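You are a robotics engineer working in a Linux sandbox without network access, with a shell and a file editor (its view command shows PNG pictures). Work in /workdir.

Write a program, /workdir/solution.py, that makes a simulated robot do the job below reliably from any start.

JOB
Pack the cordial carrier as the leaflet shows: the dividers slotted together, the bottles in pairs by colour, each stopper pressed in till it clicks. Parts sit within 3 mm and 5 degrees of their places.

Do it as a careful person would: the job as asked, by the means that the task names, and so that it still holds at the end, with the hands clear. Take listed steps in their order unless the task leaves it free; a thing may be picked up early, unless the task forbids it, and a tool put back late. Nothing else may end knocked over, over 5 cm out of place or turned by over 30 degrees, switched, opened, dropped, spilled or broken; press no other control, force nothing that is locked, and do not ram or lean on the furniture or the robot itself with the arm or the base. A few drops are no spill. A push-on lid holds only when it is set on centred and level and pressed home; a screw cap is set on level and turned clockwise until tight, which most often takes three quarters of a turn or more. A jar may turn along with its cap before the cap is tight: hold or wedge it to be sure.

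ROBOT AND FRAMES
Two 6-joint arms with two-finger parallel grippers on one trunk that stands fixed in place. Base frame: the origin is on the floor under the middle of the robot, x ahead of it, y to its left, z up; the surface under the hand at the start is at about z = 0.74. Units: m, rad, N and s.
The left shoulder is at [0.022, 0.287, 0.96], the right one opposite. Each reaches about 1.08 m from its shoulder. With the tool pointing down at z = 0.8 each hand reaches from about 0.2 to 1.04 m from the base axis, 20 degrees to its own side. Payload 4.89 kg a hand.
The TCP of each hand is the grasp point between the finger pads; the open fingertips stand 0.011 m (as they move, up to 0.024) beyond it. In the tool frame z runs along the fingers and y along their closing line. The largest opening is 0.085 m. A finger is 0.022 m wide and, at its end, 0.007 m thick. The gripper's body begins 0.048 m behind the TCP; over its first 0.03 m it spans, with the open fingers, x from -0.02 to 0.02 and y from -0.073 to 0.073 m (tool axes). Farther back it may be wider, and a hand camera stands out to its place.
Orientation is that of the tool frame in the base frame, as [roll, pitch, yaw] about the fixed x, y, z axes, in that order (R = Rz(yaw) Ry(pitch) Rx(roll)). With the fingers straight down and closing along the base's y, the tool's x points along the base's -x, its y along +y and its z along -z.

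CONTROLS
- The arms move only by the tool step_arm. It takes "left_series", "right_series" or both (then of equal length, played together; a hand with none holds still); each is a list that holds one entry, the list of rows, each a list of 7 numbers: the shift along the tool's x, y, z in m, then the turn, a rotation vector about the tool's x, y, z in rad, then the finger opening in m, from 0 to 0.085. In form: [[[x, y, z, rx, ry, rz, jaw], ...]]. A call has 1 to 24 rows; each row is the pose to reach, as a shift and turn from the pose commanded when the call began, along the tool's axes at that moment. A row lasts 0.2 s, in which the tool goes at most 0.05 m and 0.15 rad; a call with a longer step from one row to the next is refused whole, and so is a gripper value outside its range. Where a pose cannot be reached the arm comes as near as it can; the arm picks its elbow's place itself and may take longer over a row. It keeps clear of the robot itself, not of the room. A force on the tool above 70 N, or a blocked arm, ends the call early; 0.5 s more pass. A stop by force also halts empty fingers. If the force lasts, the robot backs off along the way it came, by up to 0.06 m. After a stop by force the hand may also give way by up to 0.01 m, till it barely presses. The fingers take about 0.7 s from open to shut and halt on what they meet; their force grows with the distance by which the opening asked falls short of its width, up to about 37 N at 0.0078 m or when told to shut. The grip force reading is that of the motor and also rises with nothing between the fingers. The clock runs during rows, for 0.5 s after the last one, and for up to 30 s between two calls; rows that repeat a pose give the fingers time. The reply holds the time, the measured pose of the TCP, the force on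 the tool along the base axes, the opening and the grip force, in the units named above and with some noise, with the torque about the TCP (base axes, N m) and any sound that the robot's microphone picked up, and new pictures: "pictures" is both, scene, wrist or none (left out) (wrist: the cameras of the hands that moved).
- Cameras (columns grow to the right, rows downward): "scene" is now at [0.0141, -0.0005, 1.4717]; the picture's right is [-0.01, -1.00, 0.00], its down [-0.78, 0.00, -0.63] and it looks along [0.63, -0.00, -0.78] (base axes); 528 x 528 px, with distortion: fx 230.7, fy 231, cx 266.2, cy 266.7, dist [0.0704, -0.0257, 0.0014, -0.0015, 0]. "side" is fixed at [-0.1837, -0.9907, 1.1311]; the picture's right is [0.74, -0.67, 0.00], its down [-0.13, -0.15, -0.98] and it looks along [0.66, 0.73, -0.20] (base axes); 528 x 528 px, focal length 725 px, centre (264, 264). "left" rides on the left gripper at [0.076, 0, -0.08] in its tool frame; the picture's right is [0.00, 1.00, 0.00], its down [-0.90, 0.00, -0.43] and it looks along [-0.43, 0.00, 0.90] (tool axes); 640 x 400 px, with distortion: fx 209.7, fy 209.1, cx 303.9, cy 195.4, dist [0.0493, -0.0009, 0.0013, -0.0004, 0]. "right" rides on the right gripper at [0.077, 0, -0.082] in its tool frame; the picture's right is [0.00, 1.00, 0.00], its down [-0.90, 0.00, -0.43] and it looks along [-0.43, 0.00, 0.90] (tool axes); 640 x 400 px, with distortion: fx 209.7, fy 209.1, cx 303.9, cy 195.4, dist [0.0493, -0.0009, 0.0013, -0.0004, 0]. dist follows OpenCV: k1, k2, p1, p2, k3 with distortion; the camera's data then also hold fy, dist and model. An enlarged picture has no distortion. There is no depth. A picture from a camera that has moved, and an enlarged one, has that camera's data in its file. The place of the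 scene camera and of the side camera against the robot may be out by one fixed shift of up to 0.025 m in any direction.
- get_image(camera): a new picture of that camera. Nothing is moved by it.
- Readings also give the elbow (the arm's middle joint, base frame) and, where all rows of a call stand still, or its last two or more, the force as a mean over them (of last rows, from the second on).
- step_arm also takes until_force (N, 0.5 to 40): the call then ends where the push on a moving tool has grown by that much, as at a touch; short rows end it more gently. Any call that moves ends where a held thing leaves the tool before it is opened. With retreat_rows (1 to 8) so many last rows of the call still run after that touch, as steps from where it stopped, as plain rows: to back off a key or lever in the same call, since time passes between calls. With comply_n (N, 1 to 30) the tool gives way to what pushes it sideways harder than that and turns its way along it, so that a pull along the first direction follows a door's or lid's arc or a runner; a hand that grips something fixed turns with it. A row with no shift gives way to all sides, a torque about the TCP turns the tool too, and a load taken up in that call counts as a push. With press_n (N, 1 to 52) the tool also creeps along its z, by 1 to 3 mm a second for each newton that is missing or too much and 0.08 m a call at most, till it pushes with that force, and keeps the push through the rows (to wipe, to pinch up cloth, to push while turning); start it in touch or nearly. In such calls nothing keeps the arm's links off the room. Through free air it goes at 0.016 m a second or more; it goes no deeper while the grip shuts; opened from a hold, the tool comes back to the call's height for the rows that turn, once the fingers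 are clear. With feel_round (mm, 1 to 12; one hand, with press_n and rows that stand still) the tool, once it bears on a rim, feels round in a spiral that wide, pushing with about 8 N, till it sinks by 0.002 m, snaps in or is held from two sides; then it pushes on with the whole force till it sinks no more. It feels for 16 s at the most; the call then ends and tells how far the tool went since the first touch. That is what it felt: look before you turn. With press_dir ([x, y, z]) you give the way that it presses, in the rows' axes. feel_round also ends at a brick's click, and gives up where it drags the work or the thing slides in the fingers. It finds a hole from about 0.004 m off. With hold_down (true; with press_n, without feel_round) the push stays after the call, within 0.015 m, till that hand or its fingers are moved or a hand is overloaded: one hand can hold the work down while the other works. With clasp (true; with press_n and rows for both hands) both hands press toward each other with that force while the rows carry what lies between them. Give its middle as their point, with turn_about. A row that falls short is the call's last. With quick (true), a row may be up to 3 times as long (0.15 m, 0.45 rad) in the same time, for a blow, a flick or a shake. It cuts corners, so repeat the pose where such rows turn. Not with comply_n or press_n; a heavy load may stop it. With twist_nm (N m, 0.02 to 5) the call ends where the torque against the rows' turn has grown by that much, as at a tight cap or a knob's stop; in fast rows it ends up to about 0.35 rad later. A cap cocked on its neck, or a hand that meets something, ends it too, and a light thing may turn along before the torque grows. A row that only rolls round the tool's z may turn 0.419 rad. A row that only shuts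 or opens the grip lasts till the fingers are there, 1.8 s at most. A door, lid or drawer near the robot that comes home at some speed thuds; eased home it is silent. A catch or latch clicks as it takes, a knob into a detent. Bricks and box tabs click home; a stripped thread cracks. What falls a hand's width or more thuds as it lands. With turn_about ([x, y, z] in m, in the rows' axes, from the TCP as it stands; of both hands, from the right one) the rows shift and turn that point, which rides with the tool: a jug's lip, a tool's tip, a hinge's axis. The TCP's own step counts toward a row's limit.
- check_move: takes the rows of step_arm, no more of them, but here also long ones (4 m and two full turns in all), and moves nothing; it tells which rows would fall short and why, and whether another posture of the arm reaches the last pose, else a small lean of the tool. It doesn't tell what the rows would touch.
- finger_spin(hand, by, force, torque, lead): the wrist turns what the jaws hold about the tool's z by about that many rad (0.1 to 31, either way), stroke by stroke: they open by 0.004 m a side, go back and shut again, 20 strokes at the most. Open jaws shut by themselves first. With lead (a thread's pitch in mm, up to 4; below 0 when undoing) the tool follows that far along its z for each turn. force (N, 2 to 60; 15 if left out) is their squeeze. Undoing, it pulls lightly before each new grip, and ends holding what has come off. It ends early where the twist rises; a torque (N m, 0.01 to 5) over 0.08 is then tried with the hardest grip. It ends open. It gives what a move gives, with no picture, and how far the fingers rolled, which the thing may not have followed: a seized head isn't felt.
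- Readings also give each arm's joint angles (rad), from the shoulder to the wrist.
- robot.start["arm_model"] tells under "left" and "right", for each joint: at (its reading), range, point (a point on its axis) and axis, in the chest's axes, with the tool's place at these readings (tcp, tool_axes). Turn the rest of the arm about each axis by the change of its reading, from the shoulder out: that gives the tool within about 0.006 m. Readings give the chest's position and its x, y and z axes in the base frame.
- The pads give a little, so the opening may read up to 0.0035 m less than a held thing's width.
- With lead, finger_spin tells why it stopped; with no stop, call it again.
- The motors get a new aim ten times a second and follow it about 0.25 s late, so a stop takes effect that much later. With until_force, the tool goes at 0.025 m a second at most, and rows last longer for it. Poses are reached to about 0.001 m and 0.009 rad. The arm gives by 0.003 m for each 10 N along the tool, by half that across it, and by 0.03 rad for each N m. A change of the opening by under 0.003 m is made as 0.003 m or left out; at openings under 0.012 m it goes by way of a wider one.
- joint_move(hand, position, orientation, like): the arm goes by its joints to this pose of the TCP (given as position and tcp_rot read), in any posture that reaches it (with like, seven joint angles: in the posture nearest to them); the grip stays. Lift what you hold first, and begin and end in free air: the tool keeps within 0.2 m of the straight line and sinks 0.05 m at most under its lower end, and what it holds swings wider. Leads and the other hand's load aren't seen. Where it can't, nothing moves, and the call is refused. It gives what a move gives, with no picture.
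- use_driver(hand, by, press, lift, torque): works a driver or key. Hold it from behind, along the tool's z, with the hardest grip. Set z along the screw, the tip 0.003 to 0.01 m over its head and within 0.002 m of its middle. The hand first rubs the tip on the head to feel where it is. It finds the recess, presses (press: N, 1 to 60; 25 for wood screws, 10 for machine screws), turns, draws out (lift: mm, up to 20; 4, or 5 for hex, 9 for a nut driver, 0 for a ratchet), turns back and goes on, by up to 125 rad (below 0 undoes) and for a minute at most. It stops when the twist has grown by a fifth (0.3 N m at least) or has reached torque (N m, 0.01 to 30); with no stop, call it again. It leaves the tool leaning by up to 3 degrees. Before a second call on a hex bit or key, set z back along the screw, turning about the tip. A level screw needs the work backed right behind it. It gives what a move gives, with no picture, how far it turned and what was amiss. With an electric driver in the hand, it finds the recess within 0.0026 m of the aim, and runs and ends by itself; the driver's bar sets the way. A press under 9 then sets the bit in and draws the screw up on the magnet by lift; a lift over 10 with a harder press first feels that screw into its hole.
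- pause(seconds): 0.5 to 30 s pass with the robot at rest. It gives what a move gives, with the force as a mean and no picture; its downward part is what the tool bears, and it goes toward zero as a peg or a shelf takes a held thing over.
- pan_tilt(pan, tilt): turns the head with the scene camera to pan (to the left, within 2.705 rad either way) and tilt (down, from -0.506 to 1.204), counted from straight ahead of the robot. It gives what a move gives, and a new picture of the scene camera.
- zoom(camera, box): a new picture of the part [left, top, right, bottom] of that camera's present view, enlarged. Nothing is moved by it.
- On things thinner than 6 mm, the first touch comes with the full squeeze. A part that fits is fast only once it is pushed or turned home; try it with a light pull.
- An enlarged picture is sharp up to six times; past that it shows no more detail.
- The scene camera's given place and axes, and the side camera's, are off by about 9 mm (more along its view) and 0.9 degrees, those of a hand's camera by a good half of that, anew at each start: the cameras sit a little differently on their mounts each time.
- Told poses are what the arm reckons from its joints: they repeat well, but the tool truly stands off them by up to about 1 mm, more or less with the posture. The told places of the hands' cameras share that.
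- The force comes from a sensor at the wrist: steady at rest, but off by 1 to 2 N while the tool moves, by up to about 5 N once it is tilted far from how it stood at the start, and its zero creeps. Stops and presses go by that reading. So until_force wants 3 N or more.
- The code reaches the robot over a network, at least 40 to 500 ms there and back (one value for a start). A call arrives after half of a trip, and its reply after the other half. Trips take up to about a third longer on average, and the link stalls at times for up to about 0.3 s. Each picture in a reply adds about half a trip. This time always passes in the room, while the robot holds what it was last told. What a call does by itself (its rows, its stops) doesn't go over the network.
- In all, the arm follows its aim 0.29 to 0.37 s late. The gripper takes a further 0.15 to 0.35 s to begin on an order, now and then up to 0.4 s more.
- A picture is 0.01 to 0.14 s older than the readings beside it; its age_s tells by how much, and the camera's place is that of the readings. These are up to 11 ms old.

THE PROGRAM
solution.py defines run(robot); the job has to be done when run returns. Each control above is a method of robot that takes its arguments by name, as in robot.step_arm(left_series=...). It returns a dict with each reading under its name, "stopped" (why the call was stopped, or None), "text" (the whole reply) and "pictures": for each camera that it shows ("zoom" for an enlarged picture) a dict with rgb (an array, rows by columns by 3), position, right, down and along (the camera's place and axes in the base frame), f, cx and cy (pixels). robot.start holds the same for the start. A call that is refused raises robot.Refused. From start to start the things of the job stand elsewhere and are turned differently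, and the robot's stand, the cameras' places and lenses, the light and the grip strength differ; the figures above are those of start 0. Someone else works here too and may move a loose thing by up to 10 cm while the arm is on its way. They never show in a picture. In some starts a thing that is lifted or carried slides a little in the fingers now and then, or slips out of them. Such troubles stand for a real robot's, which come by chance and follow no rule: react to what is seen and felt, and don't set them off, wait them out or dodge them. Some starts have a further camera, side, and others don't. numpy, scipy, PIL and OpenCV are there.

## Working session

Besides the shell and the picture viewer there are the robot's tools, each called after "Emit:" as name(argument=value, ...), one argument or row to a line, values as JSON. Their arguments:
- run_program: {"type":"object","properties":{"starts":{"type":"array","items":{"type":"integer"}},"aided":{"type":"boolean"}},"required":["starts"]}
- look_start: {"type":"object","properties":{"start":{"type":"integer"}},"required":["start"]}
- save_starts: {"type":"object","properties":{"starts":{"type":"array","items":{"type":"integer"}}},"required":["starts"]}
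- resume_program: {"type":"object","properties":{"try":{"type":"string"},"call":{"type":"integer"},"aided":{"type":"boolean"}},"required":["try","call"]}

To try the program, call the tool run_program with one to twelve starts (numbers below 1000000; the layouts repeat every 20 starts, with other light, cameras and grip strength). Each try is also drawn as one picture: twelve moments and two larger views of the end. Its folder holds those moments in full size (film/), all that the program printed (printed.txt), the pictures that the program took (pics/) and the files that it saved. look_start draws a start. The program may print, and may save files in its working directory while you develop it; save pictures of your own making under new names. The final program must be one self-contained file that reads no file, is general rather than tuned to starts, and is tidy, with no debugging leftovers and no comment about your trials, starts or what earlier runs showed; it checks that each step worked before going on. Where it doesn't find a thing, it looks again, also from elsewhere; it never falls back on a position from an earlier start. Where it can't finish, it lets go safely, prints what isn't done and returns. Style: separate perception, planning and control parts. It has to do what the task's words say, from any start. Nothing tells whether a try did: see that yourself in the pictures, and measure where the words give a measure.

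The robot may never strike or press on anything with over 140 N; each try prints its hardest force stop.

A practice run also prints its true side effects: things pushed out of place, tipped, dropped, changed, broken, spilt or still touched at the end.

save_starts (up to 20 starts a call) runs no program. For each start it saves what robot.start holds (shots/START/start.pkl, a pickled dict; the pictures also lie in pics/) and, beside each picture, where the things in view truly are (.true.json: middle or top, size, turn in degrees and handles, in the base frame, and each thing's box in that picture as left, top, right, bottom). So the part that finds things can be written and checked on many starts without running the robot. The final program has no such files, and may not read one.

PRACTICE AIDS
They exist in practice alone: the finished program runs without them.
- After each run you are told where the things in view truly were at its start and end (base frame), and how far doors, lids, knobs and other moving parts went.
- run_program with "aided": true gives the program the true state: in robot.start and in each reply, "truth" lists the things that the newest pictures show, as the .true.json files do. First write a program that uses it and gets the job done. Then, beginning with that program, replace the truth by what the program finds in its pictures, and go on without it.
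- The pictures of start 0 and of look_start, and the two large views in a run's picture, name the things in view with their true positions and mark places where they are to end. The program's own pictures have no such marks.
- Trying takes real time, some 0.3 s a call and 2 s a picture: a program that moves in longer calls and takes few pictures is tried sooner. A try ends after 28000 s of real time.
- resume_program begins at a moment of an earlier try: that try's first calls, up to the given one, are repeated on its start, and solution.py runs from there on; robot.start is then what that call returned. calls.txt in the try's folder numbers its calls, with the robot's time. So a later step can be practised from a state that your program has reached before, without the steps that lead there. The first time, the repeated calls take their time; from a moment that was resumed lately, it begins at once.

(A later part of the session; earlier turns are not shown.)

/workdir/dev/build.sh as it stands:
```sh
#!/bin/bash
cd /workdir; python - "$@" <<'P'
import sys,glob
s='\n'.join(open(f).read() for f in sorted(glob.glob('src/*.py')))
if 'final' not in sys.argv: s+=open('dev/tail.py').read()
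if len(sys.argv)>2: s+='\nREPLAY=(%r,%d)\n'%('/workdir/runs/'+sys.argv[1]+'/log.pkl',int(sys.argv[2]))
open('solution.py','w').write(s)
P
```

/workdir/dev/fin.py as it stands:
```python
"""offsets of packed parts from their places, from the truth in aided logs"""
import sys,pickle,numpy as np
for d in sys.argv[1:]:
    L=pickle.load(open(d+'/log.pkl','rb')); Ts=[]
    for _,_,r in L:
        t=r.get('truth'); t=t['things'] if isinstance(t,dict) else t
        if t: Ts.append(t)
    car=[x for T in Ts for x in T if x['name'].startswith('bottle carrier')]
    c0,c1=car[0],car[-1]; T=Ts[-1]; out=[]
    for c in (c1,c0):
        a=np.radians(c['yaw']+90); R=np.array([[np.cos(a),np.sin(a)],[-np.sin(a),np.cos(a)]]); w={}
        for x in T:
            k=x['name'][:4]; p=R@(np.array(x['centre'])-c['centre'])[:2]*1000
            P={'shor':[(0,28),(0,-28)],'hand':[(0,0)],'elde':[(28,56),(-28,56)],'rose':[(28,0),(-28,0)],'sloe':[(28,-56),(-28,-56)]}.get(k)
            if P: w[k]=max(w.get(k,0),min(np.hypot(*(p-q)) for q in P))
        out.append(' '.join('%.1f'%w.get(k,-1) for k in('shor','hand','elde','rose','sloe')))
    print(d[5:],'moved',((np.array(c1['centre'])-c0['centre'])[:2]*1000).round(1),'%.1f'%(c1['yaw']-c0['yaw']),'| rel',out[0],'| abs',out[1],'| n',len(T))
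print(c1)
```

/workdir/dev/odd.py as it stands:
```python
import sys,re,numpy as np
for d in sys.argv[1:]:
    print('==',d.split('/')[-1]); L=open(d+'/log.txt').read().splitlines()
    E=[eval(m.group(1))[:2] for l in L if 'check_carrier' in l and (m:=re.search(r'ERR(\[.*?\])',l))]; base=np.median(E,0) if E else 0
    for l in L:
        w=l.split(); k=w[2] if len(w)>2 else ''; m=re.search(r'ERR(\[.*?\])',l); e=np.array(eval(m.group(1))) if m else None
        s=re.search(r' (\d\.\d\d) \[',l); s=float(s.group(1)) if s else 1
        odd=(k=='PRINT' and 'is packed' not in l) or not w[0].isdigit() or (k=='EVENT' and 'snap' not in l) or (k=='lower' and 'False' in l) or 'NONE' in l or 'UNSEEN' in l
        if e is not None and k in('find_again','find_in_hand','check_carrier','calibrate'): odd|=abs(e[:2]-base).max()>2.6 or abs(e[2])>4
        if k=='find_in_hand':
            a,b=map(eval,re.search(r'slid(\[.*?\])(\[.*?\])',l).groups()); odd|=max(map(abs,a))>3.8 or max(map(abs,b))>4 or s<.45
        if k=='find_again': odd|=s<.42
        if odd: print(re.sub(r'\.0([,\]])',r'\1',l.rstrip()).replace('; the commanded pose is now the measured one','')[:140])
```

Emit:
run_program(
  starts=[114,142,182,102,112,118],
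  aided=true,
)

```text
start 114: the program ran to its end; ended at 1023 s after 598 calls; force stops 0; side effects: none; picture: runs/029_start114/film.png
truly, at the start (base frame, m): short divider middle [0.79, -0.15, 0.782], turned 0.0 degrees; short divider middle [0.79, -0.21, 0.782], turned 0.0 degrees; handle divider middle [0.925, -0.23, 0.818], turned -90.0 degrees; elderflower gift bottle middle [0.76, 0.34, 0.81], turned -90.0 degrees; elderflower gift bottle middle [0.76, 0.17, 0.81], turned -90.0 degrees; rosehip gift bottle middle [0.76, 0.255, 0.81], turned -90.0 degrees; rosehip gift bottle middle [0.87, 0.255, 0.81], turned -90.0 degrees; sloe gift bottle middle [0.888, 0.323, 0.81], turned -135.0 degrees; sloe gift bottle middle [0.87, 0.17, 0.81], turned -90.0 degrees; cork stopper middle [0.671, -0.398, 0.754], turned 97.0 degrees; cork stopper middle [0.67, -0.293, 0.754], turned -124.0 degrees; cork stopper middle [0.805, -0.441, 0.752], turned -173.0 degrees; cork stopper middle [0.79, -0.291, 0.769], turned -90.0 degrees; cork stopper middle [0.868, -0.421, 0.751], turned 27.0 degrees; cork stopper middle [0.848, -0.291, 0.769], turned -90.0 degrees; bottle carrier middle [0.82, 0.005, 0.786], turned -90.0 degrees
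truly, at the end (base frame, m): short divider middle [0.82, 0.035, 0.79], turned 0.0 degrees; short divider middle [0.82, -0.021, 0.79], turned 0.0 degrees; handle divider middle [0.821, 0.007, 0.826], turned -90.0 degrees; elderflower gift bottle middle [0.848, 0.062, 0.818], turned -105.0 degrees; elderflower gift bottle middle [0.792, 0.062, 0.818], turned -91.0 degrees; rosehip gift bottle middle [0.793, 0.006, 0.818], turned -110.0 degrees; rosehip gift bottle middle [0.847, 0.006, 0.818], turned -106.0 degrees; sloe gift bottle middle [0.793, -0.05, 0.818], turned -166.0 degrees; sloe gift bottle middle [0.849, -0.05, 0.818], turned -106.0 degrees; cork stopper middle [0.848, 0.062, 0.877], turned 128.0 degrees; cork stopper middle [0.847, 0.006, 0.877], turned -123.0 degrees; cork stopper middle [0.793, -0.05, 0.877], turned 144.0 degrees; cork stopper middle [0.792, 0.062, 0.877], turned -59.0 degrees; cork stopper middle [0.793, 0.006, 0.877], turned 159.0 degrees; cork stopper middle [0.849, -0.05, 0.877], turned -76.0 degrees
The carrier is packed.

start 142: the program ran to its end; ended at 1179 s after 704 calls; force stops 0; side effects: none; picture: runs/029_start142/film.png
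truly, at the start (base frame, m): short divider middle [0.69, -0.2, 0.782], turned 0.0 degrees; short divider middle [0.69, -0.26, 0.782], turned 0.0 degrees; handle divider middle [0.825, -0.28, 0.818], turned -90.0 degrees; elderflower gift bottle middle [0.671, 0.318, 0.81], turned -69.0 degrees; elderflower gift bottle middle [0.645, 0.134, 0.81], turned -99.0 degrees; rosehip gift bottle middle [0.66, 0.205, 0.81], turned -90.0 degrees; rosehip gift bottle middle [0.735, 0.215, 0.81], turned -47.0 degrees; sloe gift bottle middle [0.77, 0.29, 0.81], turned -90.0 degrees; sloe gift bottle middle [0.77, 0.12, 0.81], turned -90.0 degrees; cork stopper middle [0.563, -0.427, 0.754], turned -65.0 degrees; cork stopper middle [0.641, -0.305, 0.765], turned 149.0 degrees; cork stopper middle [0.696, -0.493, 0.754], turned 124.0 degrees; cork stopper middle [0.69, -0.341, 0.769], turned -90.0 degrees; cork stopper middle [0.797, -0.396, 0.763], turned 88.0 degrees; cork stopper middle [0.748, -0.341, 0.769], turned -90.0 degrees; bottle carrier middle [0.72, -0.045, 0.786], turned -90.0 degrees
truly, at the end (base frame, m): short divider middle [0.719, -0.016, 0.79], turned 0.0 degrees; short divider middle [0.72, -0.072, 0.79], turned 0.0 degrees; handle divider middle [0.719, -0.044, 0.826], turned -90.0 degrees; elderflower gift bottle middle [0.748, 0.013, 0.818], turned -87.0 degrees; elderflower gift bottle middle [0.69, 0.011, 0.818], turned -114.0 degrees; rosehip gift bottle middle [0.746, -0.043, 0.818], turned -106.0 degrees; rosehip gift bottle middle [0.692, -0.044, 0.818], turned -67.0 degrees; sloe gift bottle middle [0.691, -0.101, 0.818], turned -121.0 degrees; sloe gift bottle middle [0.749, -0.099, 0.818], turned -106.0 degrees; cork stopper middle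 [0.691, -0.101, 0.877], turned -122.0 degrees; cork stopper middle [0.748, 0.013, 0.877], turned -137.0 degrees; cork stopper middle [0.692, -0.044, 0.877], turned -78.0 degrees; cork stopper middle [0.749, -0.099, 0.877], turned -75.0 degrees; cork stopper middle [0.69, 0.011, 0.877], turned 109.0 degrees; cork stopper middle [0.746, -0.043, 0.877], turned -73.0 degrees
The carrier is packed.

start 182: the program ran to its end; ended at 1154 s after 679 calls; force stops 0; side effects: none; picture: runs/029_start182/film.png
truly, at the start (base frame, m): short divider middle [0.69, -0.2, 0.782], turned 0.0 degrees; short divider middle [0.69, -0.26, 0.782], turned 0.0 degrees; handle divider middle [0.825, -0.28, 0.818], turned -90.0 degrees; elderflower gift bottle middle [0.671, 0.318, 0.81], turned -69.0 degrees; elderflower gift bottle middle [0.645, 0.134, 0.81], turned -99.0 degrees; rosehip gift bottle middle [0.66, 0.205, 0.81], turned -90.0 degrees; rosehip gift bottle middle [0.735, 0.215, 0.81], turned -47.0 degrees; sloe gift bottle middle [0.77, 0.29, 0.81], turned -90.0 degrees; sloe gift bottle middle [0.77, 0.12, 0.81], turned -90.0 degrees; cork stopper middle [0.563, -0.426, 0.754], turned -65.0 degrees; cork stopper middle [0.641, -0.305, 0.765], turned 150.0 degrees; cork stopper middle [0.696, -0.492, 0.754], turned 124.0 degrees; cork stopper middle [0.69, -0.341, 0.769], turned -90.0 degrees; cork stopper middle [0.798, -0.396, 0.763], turned 88.0 degrees; cork stopper middle [0.748, -0.341, 0.769], turned -90.0 degrees; bottle carrier middle [0.72, -0.045, 0.786], turned -90.0 degrees
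truly, at the end (base frame, m): short divider middle [0.721, -0.018, 0.79], turned 0.0 degrees; short divider middle [0.721, -0.074, 0.79], turned 0.0 degrees; handle divider middle [0.721, -0.046, 0.826], turned -90.0 degrees; elderflower gift bottle middle [0.749, 0.011, 0.818], turned -87.0 degrees; elderflower gift bottle middle [0.692, 0.012, 0.818], turned -114.0 degrees; rosehip gift bottle middle [0.692, -0.046, 0.818], turned -106.0 degrees; rosehip gift bottle middle [0.749, -0.044, 0.818], turned -65.0 degrees; sloe gift bottle middle [0.75, -0.101, 0.818], turned -119.0 degrees; sloe gift bottle middle [0.692, -0.101, 0.818], turned -106.0 degrees; cork stopper middle [0.692, -0.101, 0.877], turned -132.0 degrees; cork stopper middle [0.749, 0.011, 0.877], turned -117.0 degrees; cork stopper middle [0.692, -0.046, 0.877], turned -52.0 degrees; cork stopper middle [0.749, -0.044, 0.877], turned -75.0 degrees; cork stopper middle [0.692, 0.012, 0.877], turned 110.0 degrees; cork stopper middle [0.75, -0.101, 0.877], turned -75.0 degrees
The carrier is packed.

start 102: the program ran to its end; ended at 1455 s after 683 calls; force stops 0; side effects: none; picture: runs/029_start102/film.png
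truly, at the start (base frame, m): short divider middle [0.69, -0.2, 0.782], turned 0.0 degrees; short divider middle [0.69, -0.26, 0.782], turned 0.0 degrees; handle divider middle [0.825, -0.28, 0.818], turned -90.0 degrees; elderflower gift bottle middle [0.671, 0.318, 0.81], turned -69.0 degrees; elderflower gift bottle middle [0.645, 0.134, 0.81], turned -99.0 degrees; rosehip gift bottle middle [0.66, 0.205, 0.81], turned -90.0 degrees; rosehip gift bottle middle [0.735, 0.215, 0.81], turned -47.0 degrees; sloe gift bottle middle [0.77, 0.29, 0.81], turned -90.0 degrees; sloe gift bottle middle [0.77, 0.12, 0.81], turned -90.0 degrees; cork stopper middle [0.563, -0.426, 0.754], turned -65.0 degrees; cork stopper middle [0.641, -0.305, 0.765], turned 150.0 degrees; cork stopper middle [0.696, -0.492, 0.754], turned 124.0 degrees; cork stopper middle [0.69, -0.341, 0.769], turned -90.0 degrees; cork stopper middle [0.798, -0.396, 0.763], turned 88.0 degrees; cork stopper middle [0.748, -0.341, 0.769], turned -90.0 degrees; bottle carrier middle [0.72, -0.045, 0.786], turned -90.0 degrees
truly, at the end (base frame, m): short divider middle [0.72, -0.017, 0.79], turned 0.0 degrees; short divider middle [0.719, -0.074, 0.79], turned 0.0 degrees; handle divider middle [0.72, -0.046, 0.826], turned -90.0 degrees; elderflower gift bottle middle [0.693, 0.01, 0.818], turned -97.0 degrees; elderflower gift bottle middle [0.748, 0.012, 0.818], turned -99.0 degrees; rosehip gift bottle middle [0.747, -0.046, 0.818], turned -112.0 degrees; rosehip gift bottle middle [0.693, -0.045, 0.818], turned -68.0 degrees; sloe gift bottle middle [0.693, -0.101, 0.818], turned -115.0 degrees; sloe gift bottle middle [0.747, -0.102, 0.818], turned -105.0 degrees; cork stopper middle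 [0.693, -0.101, 0.877], turned -147.0 degrees; cork stopper middle [0.748, 0.011, 0.877], turned -107.0 degrees; cork stopper middle [0.693, -0.045, 0.877], turned -50.0 degrees; cork stopper middle [0.747, -0.102, 0.877], turned -74.0 degrees; cork stopper middle [0.693, 0.01, 0.877], turned 114.0 degrees; cork stopper middle [0.747, -0.046, 0.877], turned -76.0 degrees
The carrier is packed.

start 112: the program ran to its end; ended at 1238 s after 717 calls; force stops 0; side effects: none; picture: runs/029_start112/film.png
truly, at the start (base frame, m): short divider middle [0.74, -0.2, 0.782], turned 0.0 degrees; short divider middle [0.74, -0.26, 0.782], turned 0.0 degrees; handle divider middle [0.875, -0.28, 0.818], turned -90.0 degrees; elderflower gift bottle middle [0.685, 0.321, 0.81], turned 58.0 degrees; elderflower gift bottle middle [0.69, 0.124, 0.81], turned 8.0 degrees; rosehip gift bottle middle [0.697, 0.22, 0.81], turned -60.0 degrees; rosehip gift bottle middle [0.788, 0.213, 0.81], turned 166.0 degrees; sloe gift bottle middle [0.821, 0.427, 0.763], turned 1.0 degrees; sloe gift bottle middle [0.8, 0.098, 0.81], turned 139.0 degrees; cork stopper middle [0.709, -0.443, 0.765], turned 28.0 degrees; cork stopper middle [0.619, -0.383, 0.754], turned -143.0 degrees; cork stopper middle [0.74, -0.399, 0.769], turned -90.0 degrees; cork stopper middle [0.74, -0.341, 0.769], turned -90.0 degrees; cork stopper middle [0.827, -0.454, 0.754], turned 111.0 degrees; cork stopper middle [0.829, -0.338, 0.765], turned 3.0 degrees; bottle carrier middle [0.77, -0.045, 0.786], turned -90.0 degrees
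truly, at the end (base frame, m): short divider middle [0.771, -0.016, 0.79], turned 0.0 degrees; short divider middle [0.771, -0.072, 0.79], turned 0.0 degrees; handle divider middle [0.771, -0.044, 0.826], turned -90.0 degrees; elderflower gift bottle middle [0.8, 0.012, 0.818], turned 42.0 degrees; elderflower gift bottle middle [0.744, 0.012, 0.818], turned -5.0 degrees; rosehip gift bottle middle [0.743, -0.044, 0.818], turned -74.0 degrees; rosehip gift bottle middle [0.799, -0.045, 0.818], turned 152.0 degrees; sloe gift bottle middle [0.743, -0.101, 0.818], turned -127.0 degrees; sloe gift bottle middle [0.8, -0.102, 0.818], turned 127.0 degrees; cork stopper middle [0.799, -0.045, 0.877], turned 90.0 degrees; cork stopper middle [0.8, 0.012, 0.877], turned -128.0 degrees; cork stopper middle [0.743, -0.101, 0.877], turned -73.0 degrees; cork stopper middle [0.743, -0.044, 0.877], turned -73.0 degrees; cork stopper middle [0.8, -0.102, 0.877], turned 143.0 degrees; cork stopper middle [0.744, 0.012, 0.877], turned 3.0 degrees
The carrier is packed.

start 118: the program ran to its end; ended at 1088 s after 635 calls; force stops 0; side effects: none; picture: runs/029_start118/film.png
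truly, at the start (base frame, m): short divider middle [0.59, -0.05, 0.782], turned 0.0 degrees; short divider middle [0.59, -0.11, 0.782], turned 0.0 degrees; handle divider middle [0.725, -0.13, 0.818], turned -90.0 degrees; elderflower gift bottle middle [0.541, 0.571, 0.763], turned 0.0 degrees; elderflower gift bottle middle [0.539, 0.268, 0.81], turned 127.0 degrees; rosehip gift bottle middle [0.56, 0.355, 0.81], turned -90.0 degrees; rosehip gift bottle middle [0.7, 0.342, 0.81], turned 9.0 degrees; sloe gift bottle middle [0.64, 0.436, 0.81], turned -120.0 degrees; sloe gift bottle middle [0.698, 0.272, 0.81], turned -118.0 degrees; cork stopper middle [0.472, -0.305, 0.754], turned -108.0 degrees; cork stopper middle [0.475, -0.168, 0.751], turned 74.0 degrees; cork stopper middle [0.59, -0.249, 0.769], turned -90.0 degrees; cork stopper middle [0.59, -0.191, 0.769], turned -90.0 degrees; cork stopper middle [0.658, -0.304, 0.754], turned -68.0 degrees; cork stopper middle [0.657, -0.144, 0.763], turned -7.0 degrees; bottle carrier middle [0.62, 0.105, 0.786], turned -90.0 degrees
truly, at the end (base frame, m): short divider middle [0.62, 0.132, 0.79], turned 0.0 degrees; short divider middle [0.621, 0.076, 0.79], turned 0.0 degrees; handle divider middle [0.621, 0.104, 0.826], turned -90.0 degrees; elderflower gift bottle middle [0.592, 0.161, 0.818], turned -104.0 degrees; elderflower gift bottle middle [0.649, 0.16, 0.818], turned 126.0 degrees; rosehip gift bottle middle [0.649, 0.104, 0.818], turned -105.0 degrees; rosehip gift bottle middle [0.592, 0.104, 0.818], turned -19.0 degrees; sloe gift bottle middle [0.592, 0.048, 0.818], turned -149.0 degrees; sloe gift bottle middle [0.649, 0.048, 0.818], turned -133.0 degrees; cork stopper middle [0.649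, 0.16, 0.877], turned -108.0 degrees; cork stopper middle [0.592, 0.048, 0.877], turned -64.0 degrees; cork stopper middle [0.649, 0.048, 0.877], turned -76.0 degrees; cork stopper middle [0.592, 0.161, 0.877], turned -71.0 degrees; cork stopper middle [0.649, 0.104, 0.877], turned -38.0 degrees; cork stopper middle [0.592, 0.104, 0.877], turned -136.0 degrees
The carrier is packed.
```

```bash
cd /workdir; python dev/odd.py runs/029_* 2>&1 | cut -c1-220 | head -80; python dev/fin.py runs/029_* 2>&1 | cut -c1-200 | head -30; cat runs/029_*/printed.txt
```

```text
== 029_start102
== 029_start112
== 029_start114
== 029_start118
253 416 find_in_hand yellow 0.61 [590.4,265.5,840.3] t1 ERR[-1.6,-1.5,4.3] T3 slid[0.4,-0,0.5][-0.1,1.3,0]
== 029_start142
184 273 lower False [0.9,-0.1,55.3]
== 029_start182
516 840 find_in_hand stoppe 0.81 [693.3,9.2,940.1] t5 ERR[1.3,-1.8,-0.9] T0 slid[0.2,-0.4,0.2][0.2,5.2,0.1]
029_start102 moved [0. 0.] 0.0 | rel 1.4 1.0 1.4 1.4 1.4 | abs 1.4 1.0 1.4 1.4 1.4 | n 15
029_start112 moved [1. 1.] 0.0 | rel 0.0 0.0 1.0 1.0 2.2 | abs 1.4 1.4 2.2 1.4 2.2 | n 15
029_start114 moved [0. 2.] 0.0 | rel 0.0 1.0 1.0 1.4 1.4 | abs 2.0 2.2 1.0 1.4 1.4 | n 15
029_start118 moved [ 0. -1.] 0.0 | rel 1.0 1.0 1.0 1.0 1.0 | abs 1.4 1.4 1.4 1.4 1.4 | n 15
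029_start142 moved [-1.  1.] 0.0 | rel 1.0 0.0 1.4 1.4 2.2 | abs 1.4 1.4 2.0 2.8 2.2 | n 15
029_start182 moved [1. 0.] 0.0 | rel 1.0 1.0 1.4 1.4 1.0 | abs 1.4 1.4 1.0 1.4 2.0 | n 15
{'name': 'bottle carrier', 'centre': [0.721, -0.045, 0.786], 'size': [0.18, 0.124, 0.07], 'yaw': -90.0, 'tilt': 0, 'foot_top_z': [0.751, 0.821]}
The carrier is packed.
The carrier is packed.
The carrier is packed.
The carrier is packed.
The carrier is packed.
The carrier is packed.
```

```bash
cd /workdir && bash dev/build.sh final && cp solution.py dev/final_v2.py && cat src/a_geometry.py src/b_models.py
```

```text
"""Packs the cordial carrier as its leaflet shows.

Two short dividers and the handle are slotted in, then the bottles in pairs by
colour, then each stopper is pressed in till it clicks.

The file has these parts: geometry, models of the things, perception, planning,
control, and the job that ties them together. Poses are 4x4 matrices in the base
frame, in metres; the sizes of things are written in millimetres.
"""
import itertools
from collections import Counter
from dataclasses import dataclass, field, replace

import cv2
import numpy as np
from scipy.ndimage import maximum_filter, maximum_filter1d
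from scipy.spatial import ConvexHull
from scipy.spatial.transform import Rotation

MM = 1e-3
DEG = np.pi / 180


# ------------------------------------------------------------------ geometry

def frame(position=(0, 0, 0), yaw=0.0, pitch=0.0, roll=0.0):
    """The pose with this position and the turn Rz(yaw) Ry(pitch) Rx(roll); takes arrays too."""
    position = np.asarray(position, float)
    pose = np.zeros(np.broadcast(position[..., 0], yaw, pitch, roll).shape + (4, 4))
    cy, sy, cp, sp, cr, sr = (f(a) for a in (yaw, pitch, roll) for f in (np.cos, np.sin))
    rows = ((cy * cp, cy * sp * sr - sy * cr, cy * sp * cr + sy * sr),
            (sy * cp, sy * sp * sr + cy * cr, sy * sp * cr - cy * sr),
            (-sp, cp * sr, cp * cr))
    for i, j in itertools.product(range(3), repeat=2):
        pose[..., i, j] = rows[i][j]
    pose[..., :3, 3] = position
    pose[..., 3, 3] = 1
    return pose


def angles(pose):
    """Yaw, pitch and roll of a pose, as frame() takes them."""
    return np.stack([np.arctan2(pose[..., 1, 0], pose[..., 0, 0]),
                     np.arcsin(np.clip(-pose[..., 2, 0], -1, 1)),
                     np.arctan2(pose[..., 2, 1], pose[..., 2, 2])], -1)


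def twist(shift, turn):
    """The pose with this shift and this rotation vector."""
    pose = frame(shift)
    pose[:3, :3] = Rotation.from_rotvec(turn).as_matrix()
    return pose


def shifted(pose, by):
    moved = pose.copy()
    moved[..., :3, 3] += by
    return moved


def raised(pose, by):
    return shifted(pose, (0, 0, by))


def inverse(pose):
    return np.linalg.inv(pose)


def transform(pose, points):
    """Points given in the frame of a pose, or of each of many, in the outer frame."""
    points = np.asarray(points, float)
    origin = pose[..., :3, 3] if points.ndim == 1 else pose[..., None, :3, 3]
    return points @ np.swapaxes(pose[..., :3, :3], -1, -2) + origin


def length(vectors):
    return np.linalg.norm(vectors, axis=-1)


def unit(vectors):
    return vectors / np.maximum(length(vectors)[..., None], 1e-12)


def wrap(angle):
    return (angle + np.pi) % (2 * np.pi) - np.pi


def tilt(pose):
    """The angle between a pose's z axis and the vertical."""
    return np.arccos(np.clip(pose[..., 2, 2], -1, 1))


def levelled(pose):
    """The pose turned about its own z till its y axis is level."""
    return frame(pose[:3, 3], np.arctan2(pose[1, 2], pose[0, 2]), tilt(pose))


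def grid(*axes):
    """Every combination of the given values, one to a row."""
    return np.array(list(itertools.product(*axes)), float)


COMPASS = unit(np.delete(grid(*[(-1, 0, 1)] * 3), 13, 0))


class Solid:
    """A convex body, given by its corners in millimetres."""

    def __init__(self, corners):
        self.corners = np.asarray(corners, float) * MM
        bevels = np.c_[COMPASS, -(self.corners @ COMPASS.T).max(0)]
        self.planes = np.unique(np.r_[ConvexHull(self.corners).equations, bevels].round(6), axis=0)
        self.middle = (self.corners.min(0) + self.corners.max(0)) / 2
        self.radius = length(self.corners - self.middle).max()

    def distance(self, points):
        """How far points are outside the body at least; below zero inside it."""
        return (points @ self.planes[:, :3].T + self.planes[:, 3]).max(-1)

    def blocks(self, eye, points):
        """Whether the body stands between the eye and each of the points."""
        start = self.planes[:, :3] @ eye + self.planes[:, 3]
        slope = (points - eye) @ self.planes[:, :3].T
        cross = -start / np.where(slope == 0, 1e-12, slope)
        enter = np.where(slope < 0, cross, 0).max(-1)
        leave = np.where(slope >= 0, cross, 1).min(-1)
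        return (np.minimum(leave, 1) - enter) * length(points - eye) > 0.3 * MM


def box(xs, ys, zs):
    return Solid(grid(xs, ys, zs))


def plate(*profile):
    """A 6 mm board in the x-z plane, symmetric about z; the profile lists (half width, height)."""
    return Solid([(side * x, y, z) for x, z in profile for side in (-1, 1) for y in (-3, 3)])


def lathe(*profile, sides=32):
    """A body of revolution about z; the profile lists (radius, height)."""
    around = np.arange(sides) * 2 * np.pi / sides
    return Solid([(r * np.cos(a), r * np.sin(a), z) for r, z in profile for a in around])


# -------------------------------------------------------------------- models

def band(value, low, high, soft):
    """One between low and high, fading to zero outside them."""
    return np.clip(np.minimum(value - low, high - value) / (2 * soft) + 0.5, 0, 1)


@dataclass(frozen=True)
class Colour:
    """A range of hue (degrees) and chroma, in a picture balanced so that the mat is grey."""
    hue: tuple
    chroma: tuple

    def __call__(self, rgb):
        total = rgb.sum(-1) + 30
        warm = (rgb[..., 0] - rgb[..., 1]) / total
        sallow = (rgb[..., 1] - rgb[..., 2]) / total
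        return (band(np.arctan2(sallow, warm) / DEG, *self.hue, 3)
                * band(np.hypot(warm, sallow), *self.chroma, 0.015))


ANY = Colour((-360, 360), (-1, 9))
GREY = Colour((-360, 360), (-1, 0.06))
WOOD = Colour((12, 54), (0.07, 0.36))
TAN = Colour((28, 56), (0.07, 0.36))
BROWN = Colour((-14, 28), (0.05, 0.3))
GREEN = Colour((102, 175), (0.06, 1))
YELLOW = Colour((53, 98), (0.09, 1))
RED = Colour((-10, 17), (0.28, 1))
PURPLE = Colour((-85, -12), (0.06, 1))
VIVID = Colour((43, 200), (0.16, 1))


def dark(rgb):
    return band(rgb.mean(-1), -255, 80, 20)


@dataclass(eq=False)
class Kind:
    """A sort of thing. Its frame has the origin at the foot and z up when the thing is packed."""
    name: str
    looks: tuple            # (solid, colour) pairs whose outlines show in a picture
    bulk: tuple             # solids that take up room
    rests: tuple = (0,)     # tilts in degrees at which it comes to rest
    round: bool = False
    glass: tuple = ()       # solids that show by their outlines alone
    faces: tuple = ()       # flat faces whose rims show within its outline
    clear: float = 0.3      # score from which it counts as seen
    play: tuple = (0, 0)    # how far it may miss its seat along its x and y and still go in

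    def __post_init__(self):
        self.corners = np.vstack([solid.corners for solid in self.bulk])
        self.middle = self.looks[0][0].middle
        self.radius = length(self.corners - self.middle).max()
        self.height = self.corners[:, 2].max()


def bottle(name, colour):
    cordial = (lathe((21, 3.5), (21, 65.8), (19.7, 72.3), (10.7, 84.8)), lathe((8.8, 93.5), (8.8, 94.5)))
    glass = (lathe((21, 0), (23, 2.5), (23, 66.3), (21.7, 72.8), (12.5, 85.8)), lathe((12, 113.2), (12, 118)))
    bulk = (lathe((23, 0), (23, 72), (12, 88), sides=12), lathe((12, 88), (12, 118), sides=12))
    return Kind(name, tuple((solid, colour) for solid in cordial), bulk, (0, 90), True, glass,
                clear=0.2, play=(1.5 * MM, 1.5 * MM))


TABLE_HEIGHT = 0.74
MAT_THICKNESS = 11 * MM
MAT_SLAB = box((-150, 150), (-400, 400), (-11, 0))
MAT_BULK = box((-153, 153), (-403, 403), (-11, 0))      # allows for its edges being placed less exactly
RACK = box((-125, 25), (-370, -280), (0, 18))
STANDS = (box((-85, -15), (-164, -146), (0, 15)), box((-85, -15), (-224, -206), (0, 15)),
          box((76, 94), (-305, -165), (0, 20)))
TABLE = box((-900, 900), (-1200, 1200), (-200, -11))
LEAFLET = Solid([(x, y, z) for y in (-280, 220) for x, z in ((180, -11), (260, 330), (450, 330), (450, -11))])
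MAT = Kind("mat", ((MAT_SLAB, GREY),), (MAT_BULK, RACK, *STANDS))

CARRIER = Kind("carrier", ((box((-61.75, 61.75), (-89.75, 89.75), (0, 70)), WOOD),),
               (box((-62, -53), (-90, 90), (0, 70)), box((53, 62), (-90, 90), (0, 70)),
                box((-62, 62), (-90, -81), (0, 70)), box((-62, 62), (81, 90), (0, 70)),
                box((-62, 62), (-90, 90), (0, 8))))

SHORT_BOARD = plate((53, 0), (56, 10), (56, 62))
SHORT = Kind("short divider", ((SHORT_BOARD, WOOD),), (SHORT_BOARD,), clear=0.4, play=(3 * MM, 1.2 * MM))

HANDLE_BOARDS = (plate((81, 0), (84, 10), (84, 62), (58, 92)), plate((58, 92), (53, 126), (44, 134)))
HANDLE = Kind("handle divider", tuple((board, GREEN) for board in HANDLE_BOARDS), HANDLE_BOARDS,
              clear=0.2, play=(3 * MM, 1.2 * MM))

ELDERFLOWER = bottle("yellow bottle", YELLOW)
ROSEHIP = bottle("red bottle", RED)
SLOE = bottle("purple bottle", PURPLE)
BOTTLES = (ELDERFLOWER, ROSEHIP, SLOE)

STOPPER = Kind("stopper",
               ((lathe((12.5, 14.1), (12.5, 26), (11, 27.5)), BROWN),
                (lathe((5.9, 0), (7.1, 1.9), (7.1, 14.1)), TAN)),
               (lathe((12.5, 13.5), (12.5, 27.5), sides=16), lathe((7.2, 0), (7.2, 13.5), sides=16)),
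               (0, 67, 90, 180), True, faces=(lathe((11, 27.4), (11, 27.6)),), play=(1.2 * MM, 1.2 * MM))


@dataclass(eq=False)
class Thing:
    kind: Kind
    pose: np.ndarray
    score: float = 1.0      # how well the pictures bear it out, from 0 to 1

    @property
    def middle(self):
        return transform(self.pose, self.kind.middle)

    @property
    def foot(self):
        return transform(self.pose, self.kind.corners)[:, 2].min()

    @property
    def solids(self):
        return [(solid, self.pose) for solid in self.kind.bulk]

    def at_height(self, height):
        return replace(self, pose=raised(self.pose, height - self.pose[2, 3]))


@dataclass(eq=False)
class Seat:
    """A place in the carrier that the leaflet gives to a thing."""
    name: str
    kind: Kind
    pose: np.ndarray                # in the carrier's frame, or in that of the thing under it
    depth: float                    # how far the thing is guided on its way down
    standoff: tuple = (0, 0, 0)     # shift that keeps it clear of its neighbours till then
    under: "Seat" = None


def leaflet():
    """The steps of the leaflet in their order, each a list of seats."""
    def at(*position):
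        return np.array(position) * MM

    steps = [[Seat(f"{side} short divider", SHORT, frame(at(0, y, 8)), 62 * MM)
              for side, y in (("left", 28), ("right", -28))],
             [Seat("handle divider", HANDLE, frame(at(0, 0, 8), yaw=90 * DEG), 62 * MM)]]
    for kind, y in zip(BOTTLES, (56, 0, -56)):
        steps.append([Seat(f"{row} {kind.name}", kind, frame(at(x, y, 8)), 62 * MM, at(x / 4, 0, 0))
                      for row, x in (("far", 28), ("near", -28))])
    steps.append([Seat(f"stopper of the {seat.name}", STOPPER, frame(at(0, 0, 104.5)), 13.5 * MM, under=seat)
                  for row in zip(*steps[2:]) for seat in row])
    return steps


class World:
    """What is known of the things on the table."""

    def __init__(self):
        self.mat = self.carrier = None
        self.steps = leaflet()
        self.seats = [seat for step in self.steps for seat in step]
        self.loose = []         # things that have still to be packed
        self.packed = {}        # for each filled seat, its thing's pose in the carrier's frame
        self.clutter = {}       # for each side, solids round other things on the table
        self.snags = []         # poses of the hand that the fingers were kept from reaching

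    def place_of(self, seat):
        """The pose that a seat's thing is to have."""
        return self.carrier.pose @ (self.packed[seat.under] if seat.under else np.eye(4)) @ seat.pose

    def thing_in(self, seat):
        return Thing(seat.kind, self.carrier.pose @ self.packed[seat])

    def missing(self):
        """How many things of each kind are neither packed nor known to lie anywhere."""
        wanted = Counter(seat.kind for seat in self.seats if seat not in self.packed)
        return wanted - Counter(thing.kind for thing in self.loose)

    def forget(self, side):
        self.loose = [thing for thing in self.loose if self.side_of(thing) != side]

    def side_of(self, thing):
        return "left" if transform(inverse(self.mat.pose), thing.middle)[1] > 0 else "right"

    def things(self, without=None):
        return [self.carrier, *(self.thing_in(seat) for seat in self.packed if seat is not without),
                *(thing for thing in self.loose if thing is not without)]

    def solids(self, without=None):
        """Everything that the hand has to keep clear of."""
        if self.carrier is None:
            return []
        return [*self.mat.solids, (TABLE, self.mat.pose), (LEAFLET, self.mat.pose),
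                *((solid, np.eye(4)) for solids in self.clutter.values() for solid in solids),
                *(solid for thing in self.things(without) for solid in thing.solids)]

    def screens(self, thing, without=None):
        """The solids near a thing that may hide part of it."""
        near = [other for other in self.things(without)
                if 1 * MM < length(other.middle - thing.middle) < 0.16 and other is not thing]
        return [(solid, other.pose) for other in near
                for solid in (other.kind.bulk[:1] if other.kind.glass else other.kind.bulk)]

    def levels(self, spot):
        """The heights of the surfaces on which a thing at this spot may rest."""
        x, y, _ = transform(inverse(self.mat.pose), spot)
        if LEAFLET.distance(np.array([x, y, 0])) < 5 * MM:
            return np.array([])
        beyond = max(abs(x) - MAT_SLAB.corners[-1, 0], abs(y) - MAT_SLAB.corners[-1, 1])
        heights = [0.0] * int(beyond < 12 * MM) + [-MAT_THICKNESS] * int(beyond > -6 * MM)
        heights += [RACK.corners[-1, 2]] * int(RACK.distance(np.array([x, y, 9 * MM])) < 0)
        return self.mat.pose[2, 3] + np.array(heights)

    def bears(self, thing):
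        """Whether there is something under a thing for it to rest on."""
        in_carrier = CARRIER.looks[0][0].distance(transform(inverse(self.carrier.pose), thing.middle)) < 0
        return not in_carrier and any(abs(thing.foot - self.levels(thing.middle)) < 7 * MM)

    def settled(self, thing):
        """The thing, raised a little if it seems to be sunk into the surface that it rests on."""
        depths = self.levels(thing.middle) - thing.foot
        return replace(thing, pose=raised(thing.pose, depths[depths < 3 * MM].max(initial=0)))


# The hand's frame is the tool's turned over: z runs from the TCP up to the wrist,
# y along the closing line, and the camera rides on the -x side.
TOOL_FROM_HAND = np.diag([-1.0, 1.0, -1.0, 1.0])
HAND_CAMERA = np.array([-76, 0, 81]) * MM
HAND_BODY = box((-105, 60), (-45, 45), (75, 260))


def fingertip(width):
    """How far the fingertips stand beyond the TCP at an opening."""
    return np.sqrt(0.0575 ** 2 - (width / 2 - 0.0055) ** 2) - 0.033


def finger_solids(width):
    """The fingers and their links, in the hand's frame and a little oversize."""
    face, tip = width / 2 / MM - 0.5, -fingertip(width) / MM - 1.5
    solids = []
    for side in (-1, 1):
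        pad = [(x, side * y, z) for x in (-12.5, 12.5)
               for y, z in ((face, tip), (face + 10, tip), (face + 20, tip + 22),
                            (face + 20, tip + 45), (face, tip + 45))]
        link = [(x, side * y, z) for x in (-20, 20)
                for y, z in ((face + 4, tip + 36), (face + 22, tip + 30), (75, 60), (75, 90), (0, 90), (0, 46))]
        solids += [Solid(pad), Solid(link)]
    return solids


def finger_pads(width):
    """The two pads as a kind of thing in the hand's frame, and the solids that hide their backs."""
    face, tip = width / 2 / MM, -fingertip(width) / MM
    profile = [(4.4 + 7 * np.sin(a), 7 - 7 * np.cos(a)) for a in np.linspace(0, np.pi / 2, 5)] + [(11.4, 37.5)]
    pads = [Solid([(edge * x, side * (face + y), tip + z) for x, z in profile for edge in (-1, 1) for y in (0.1, 7.3)])
            for side in (-1, 1)]
    backs = [box((-14, 14), (side * (face + 3), side * (face + 25)), (tip + 8, tip + 50)) for side in (-1, 1)]
    backs.append(box((-20, 20), (-60, 60), (tip + 35, 60)))
    return Kind("pads", tuple((pad, dark) for pad in pads), tuple(pads)), backs
```

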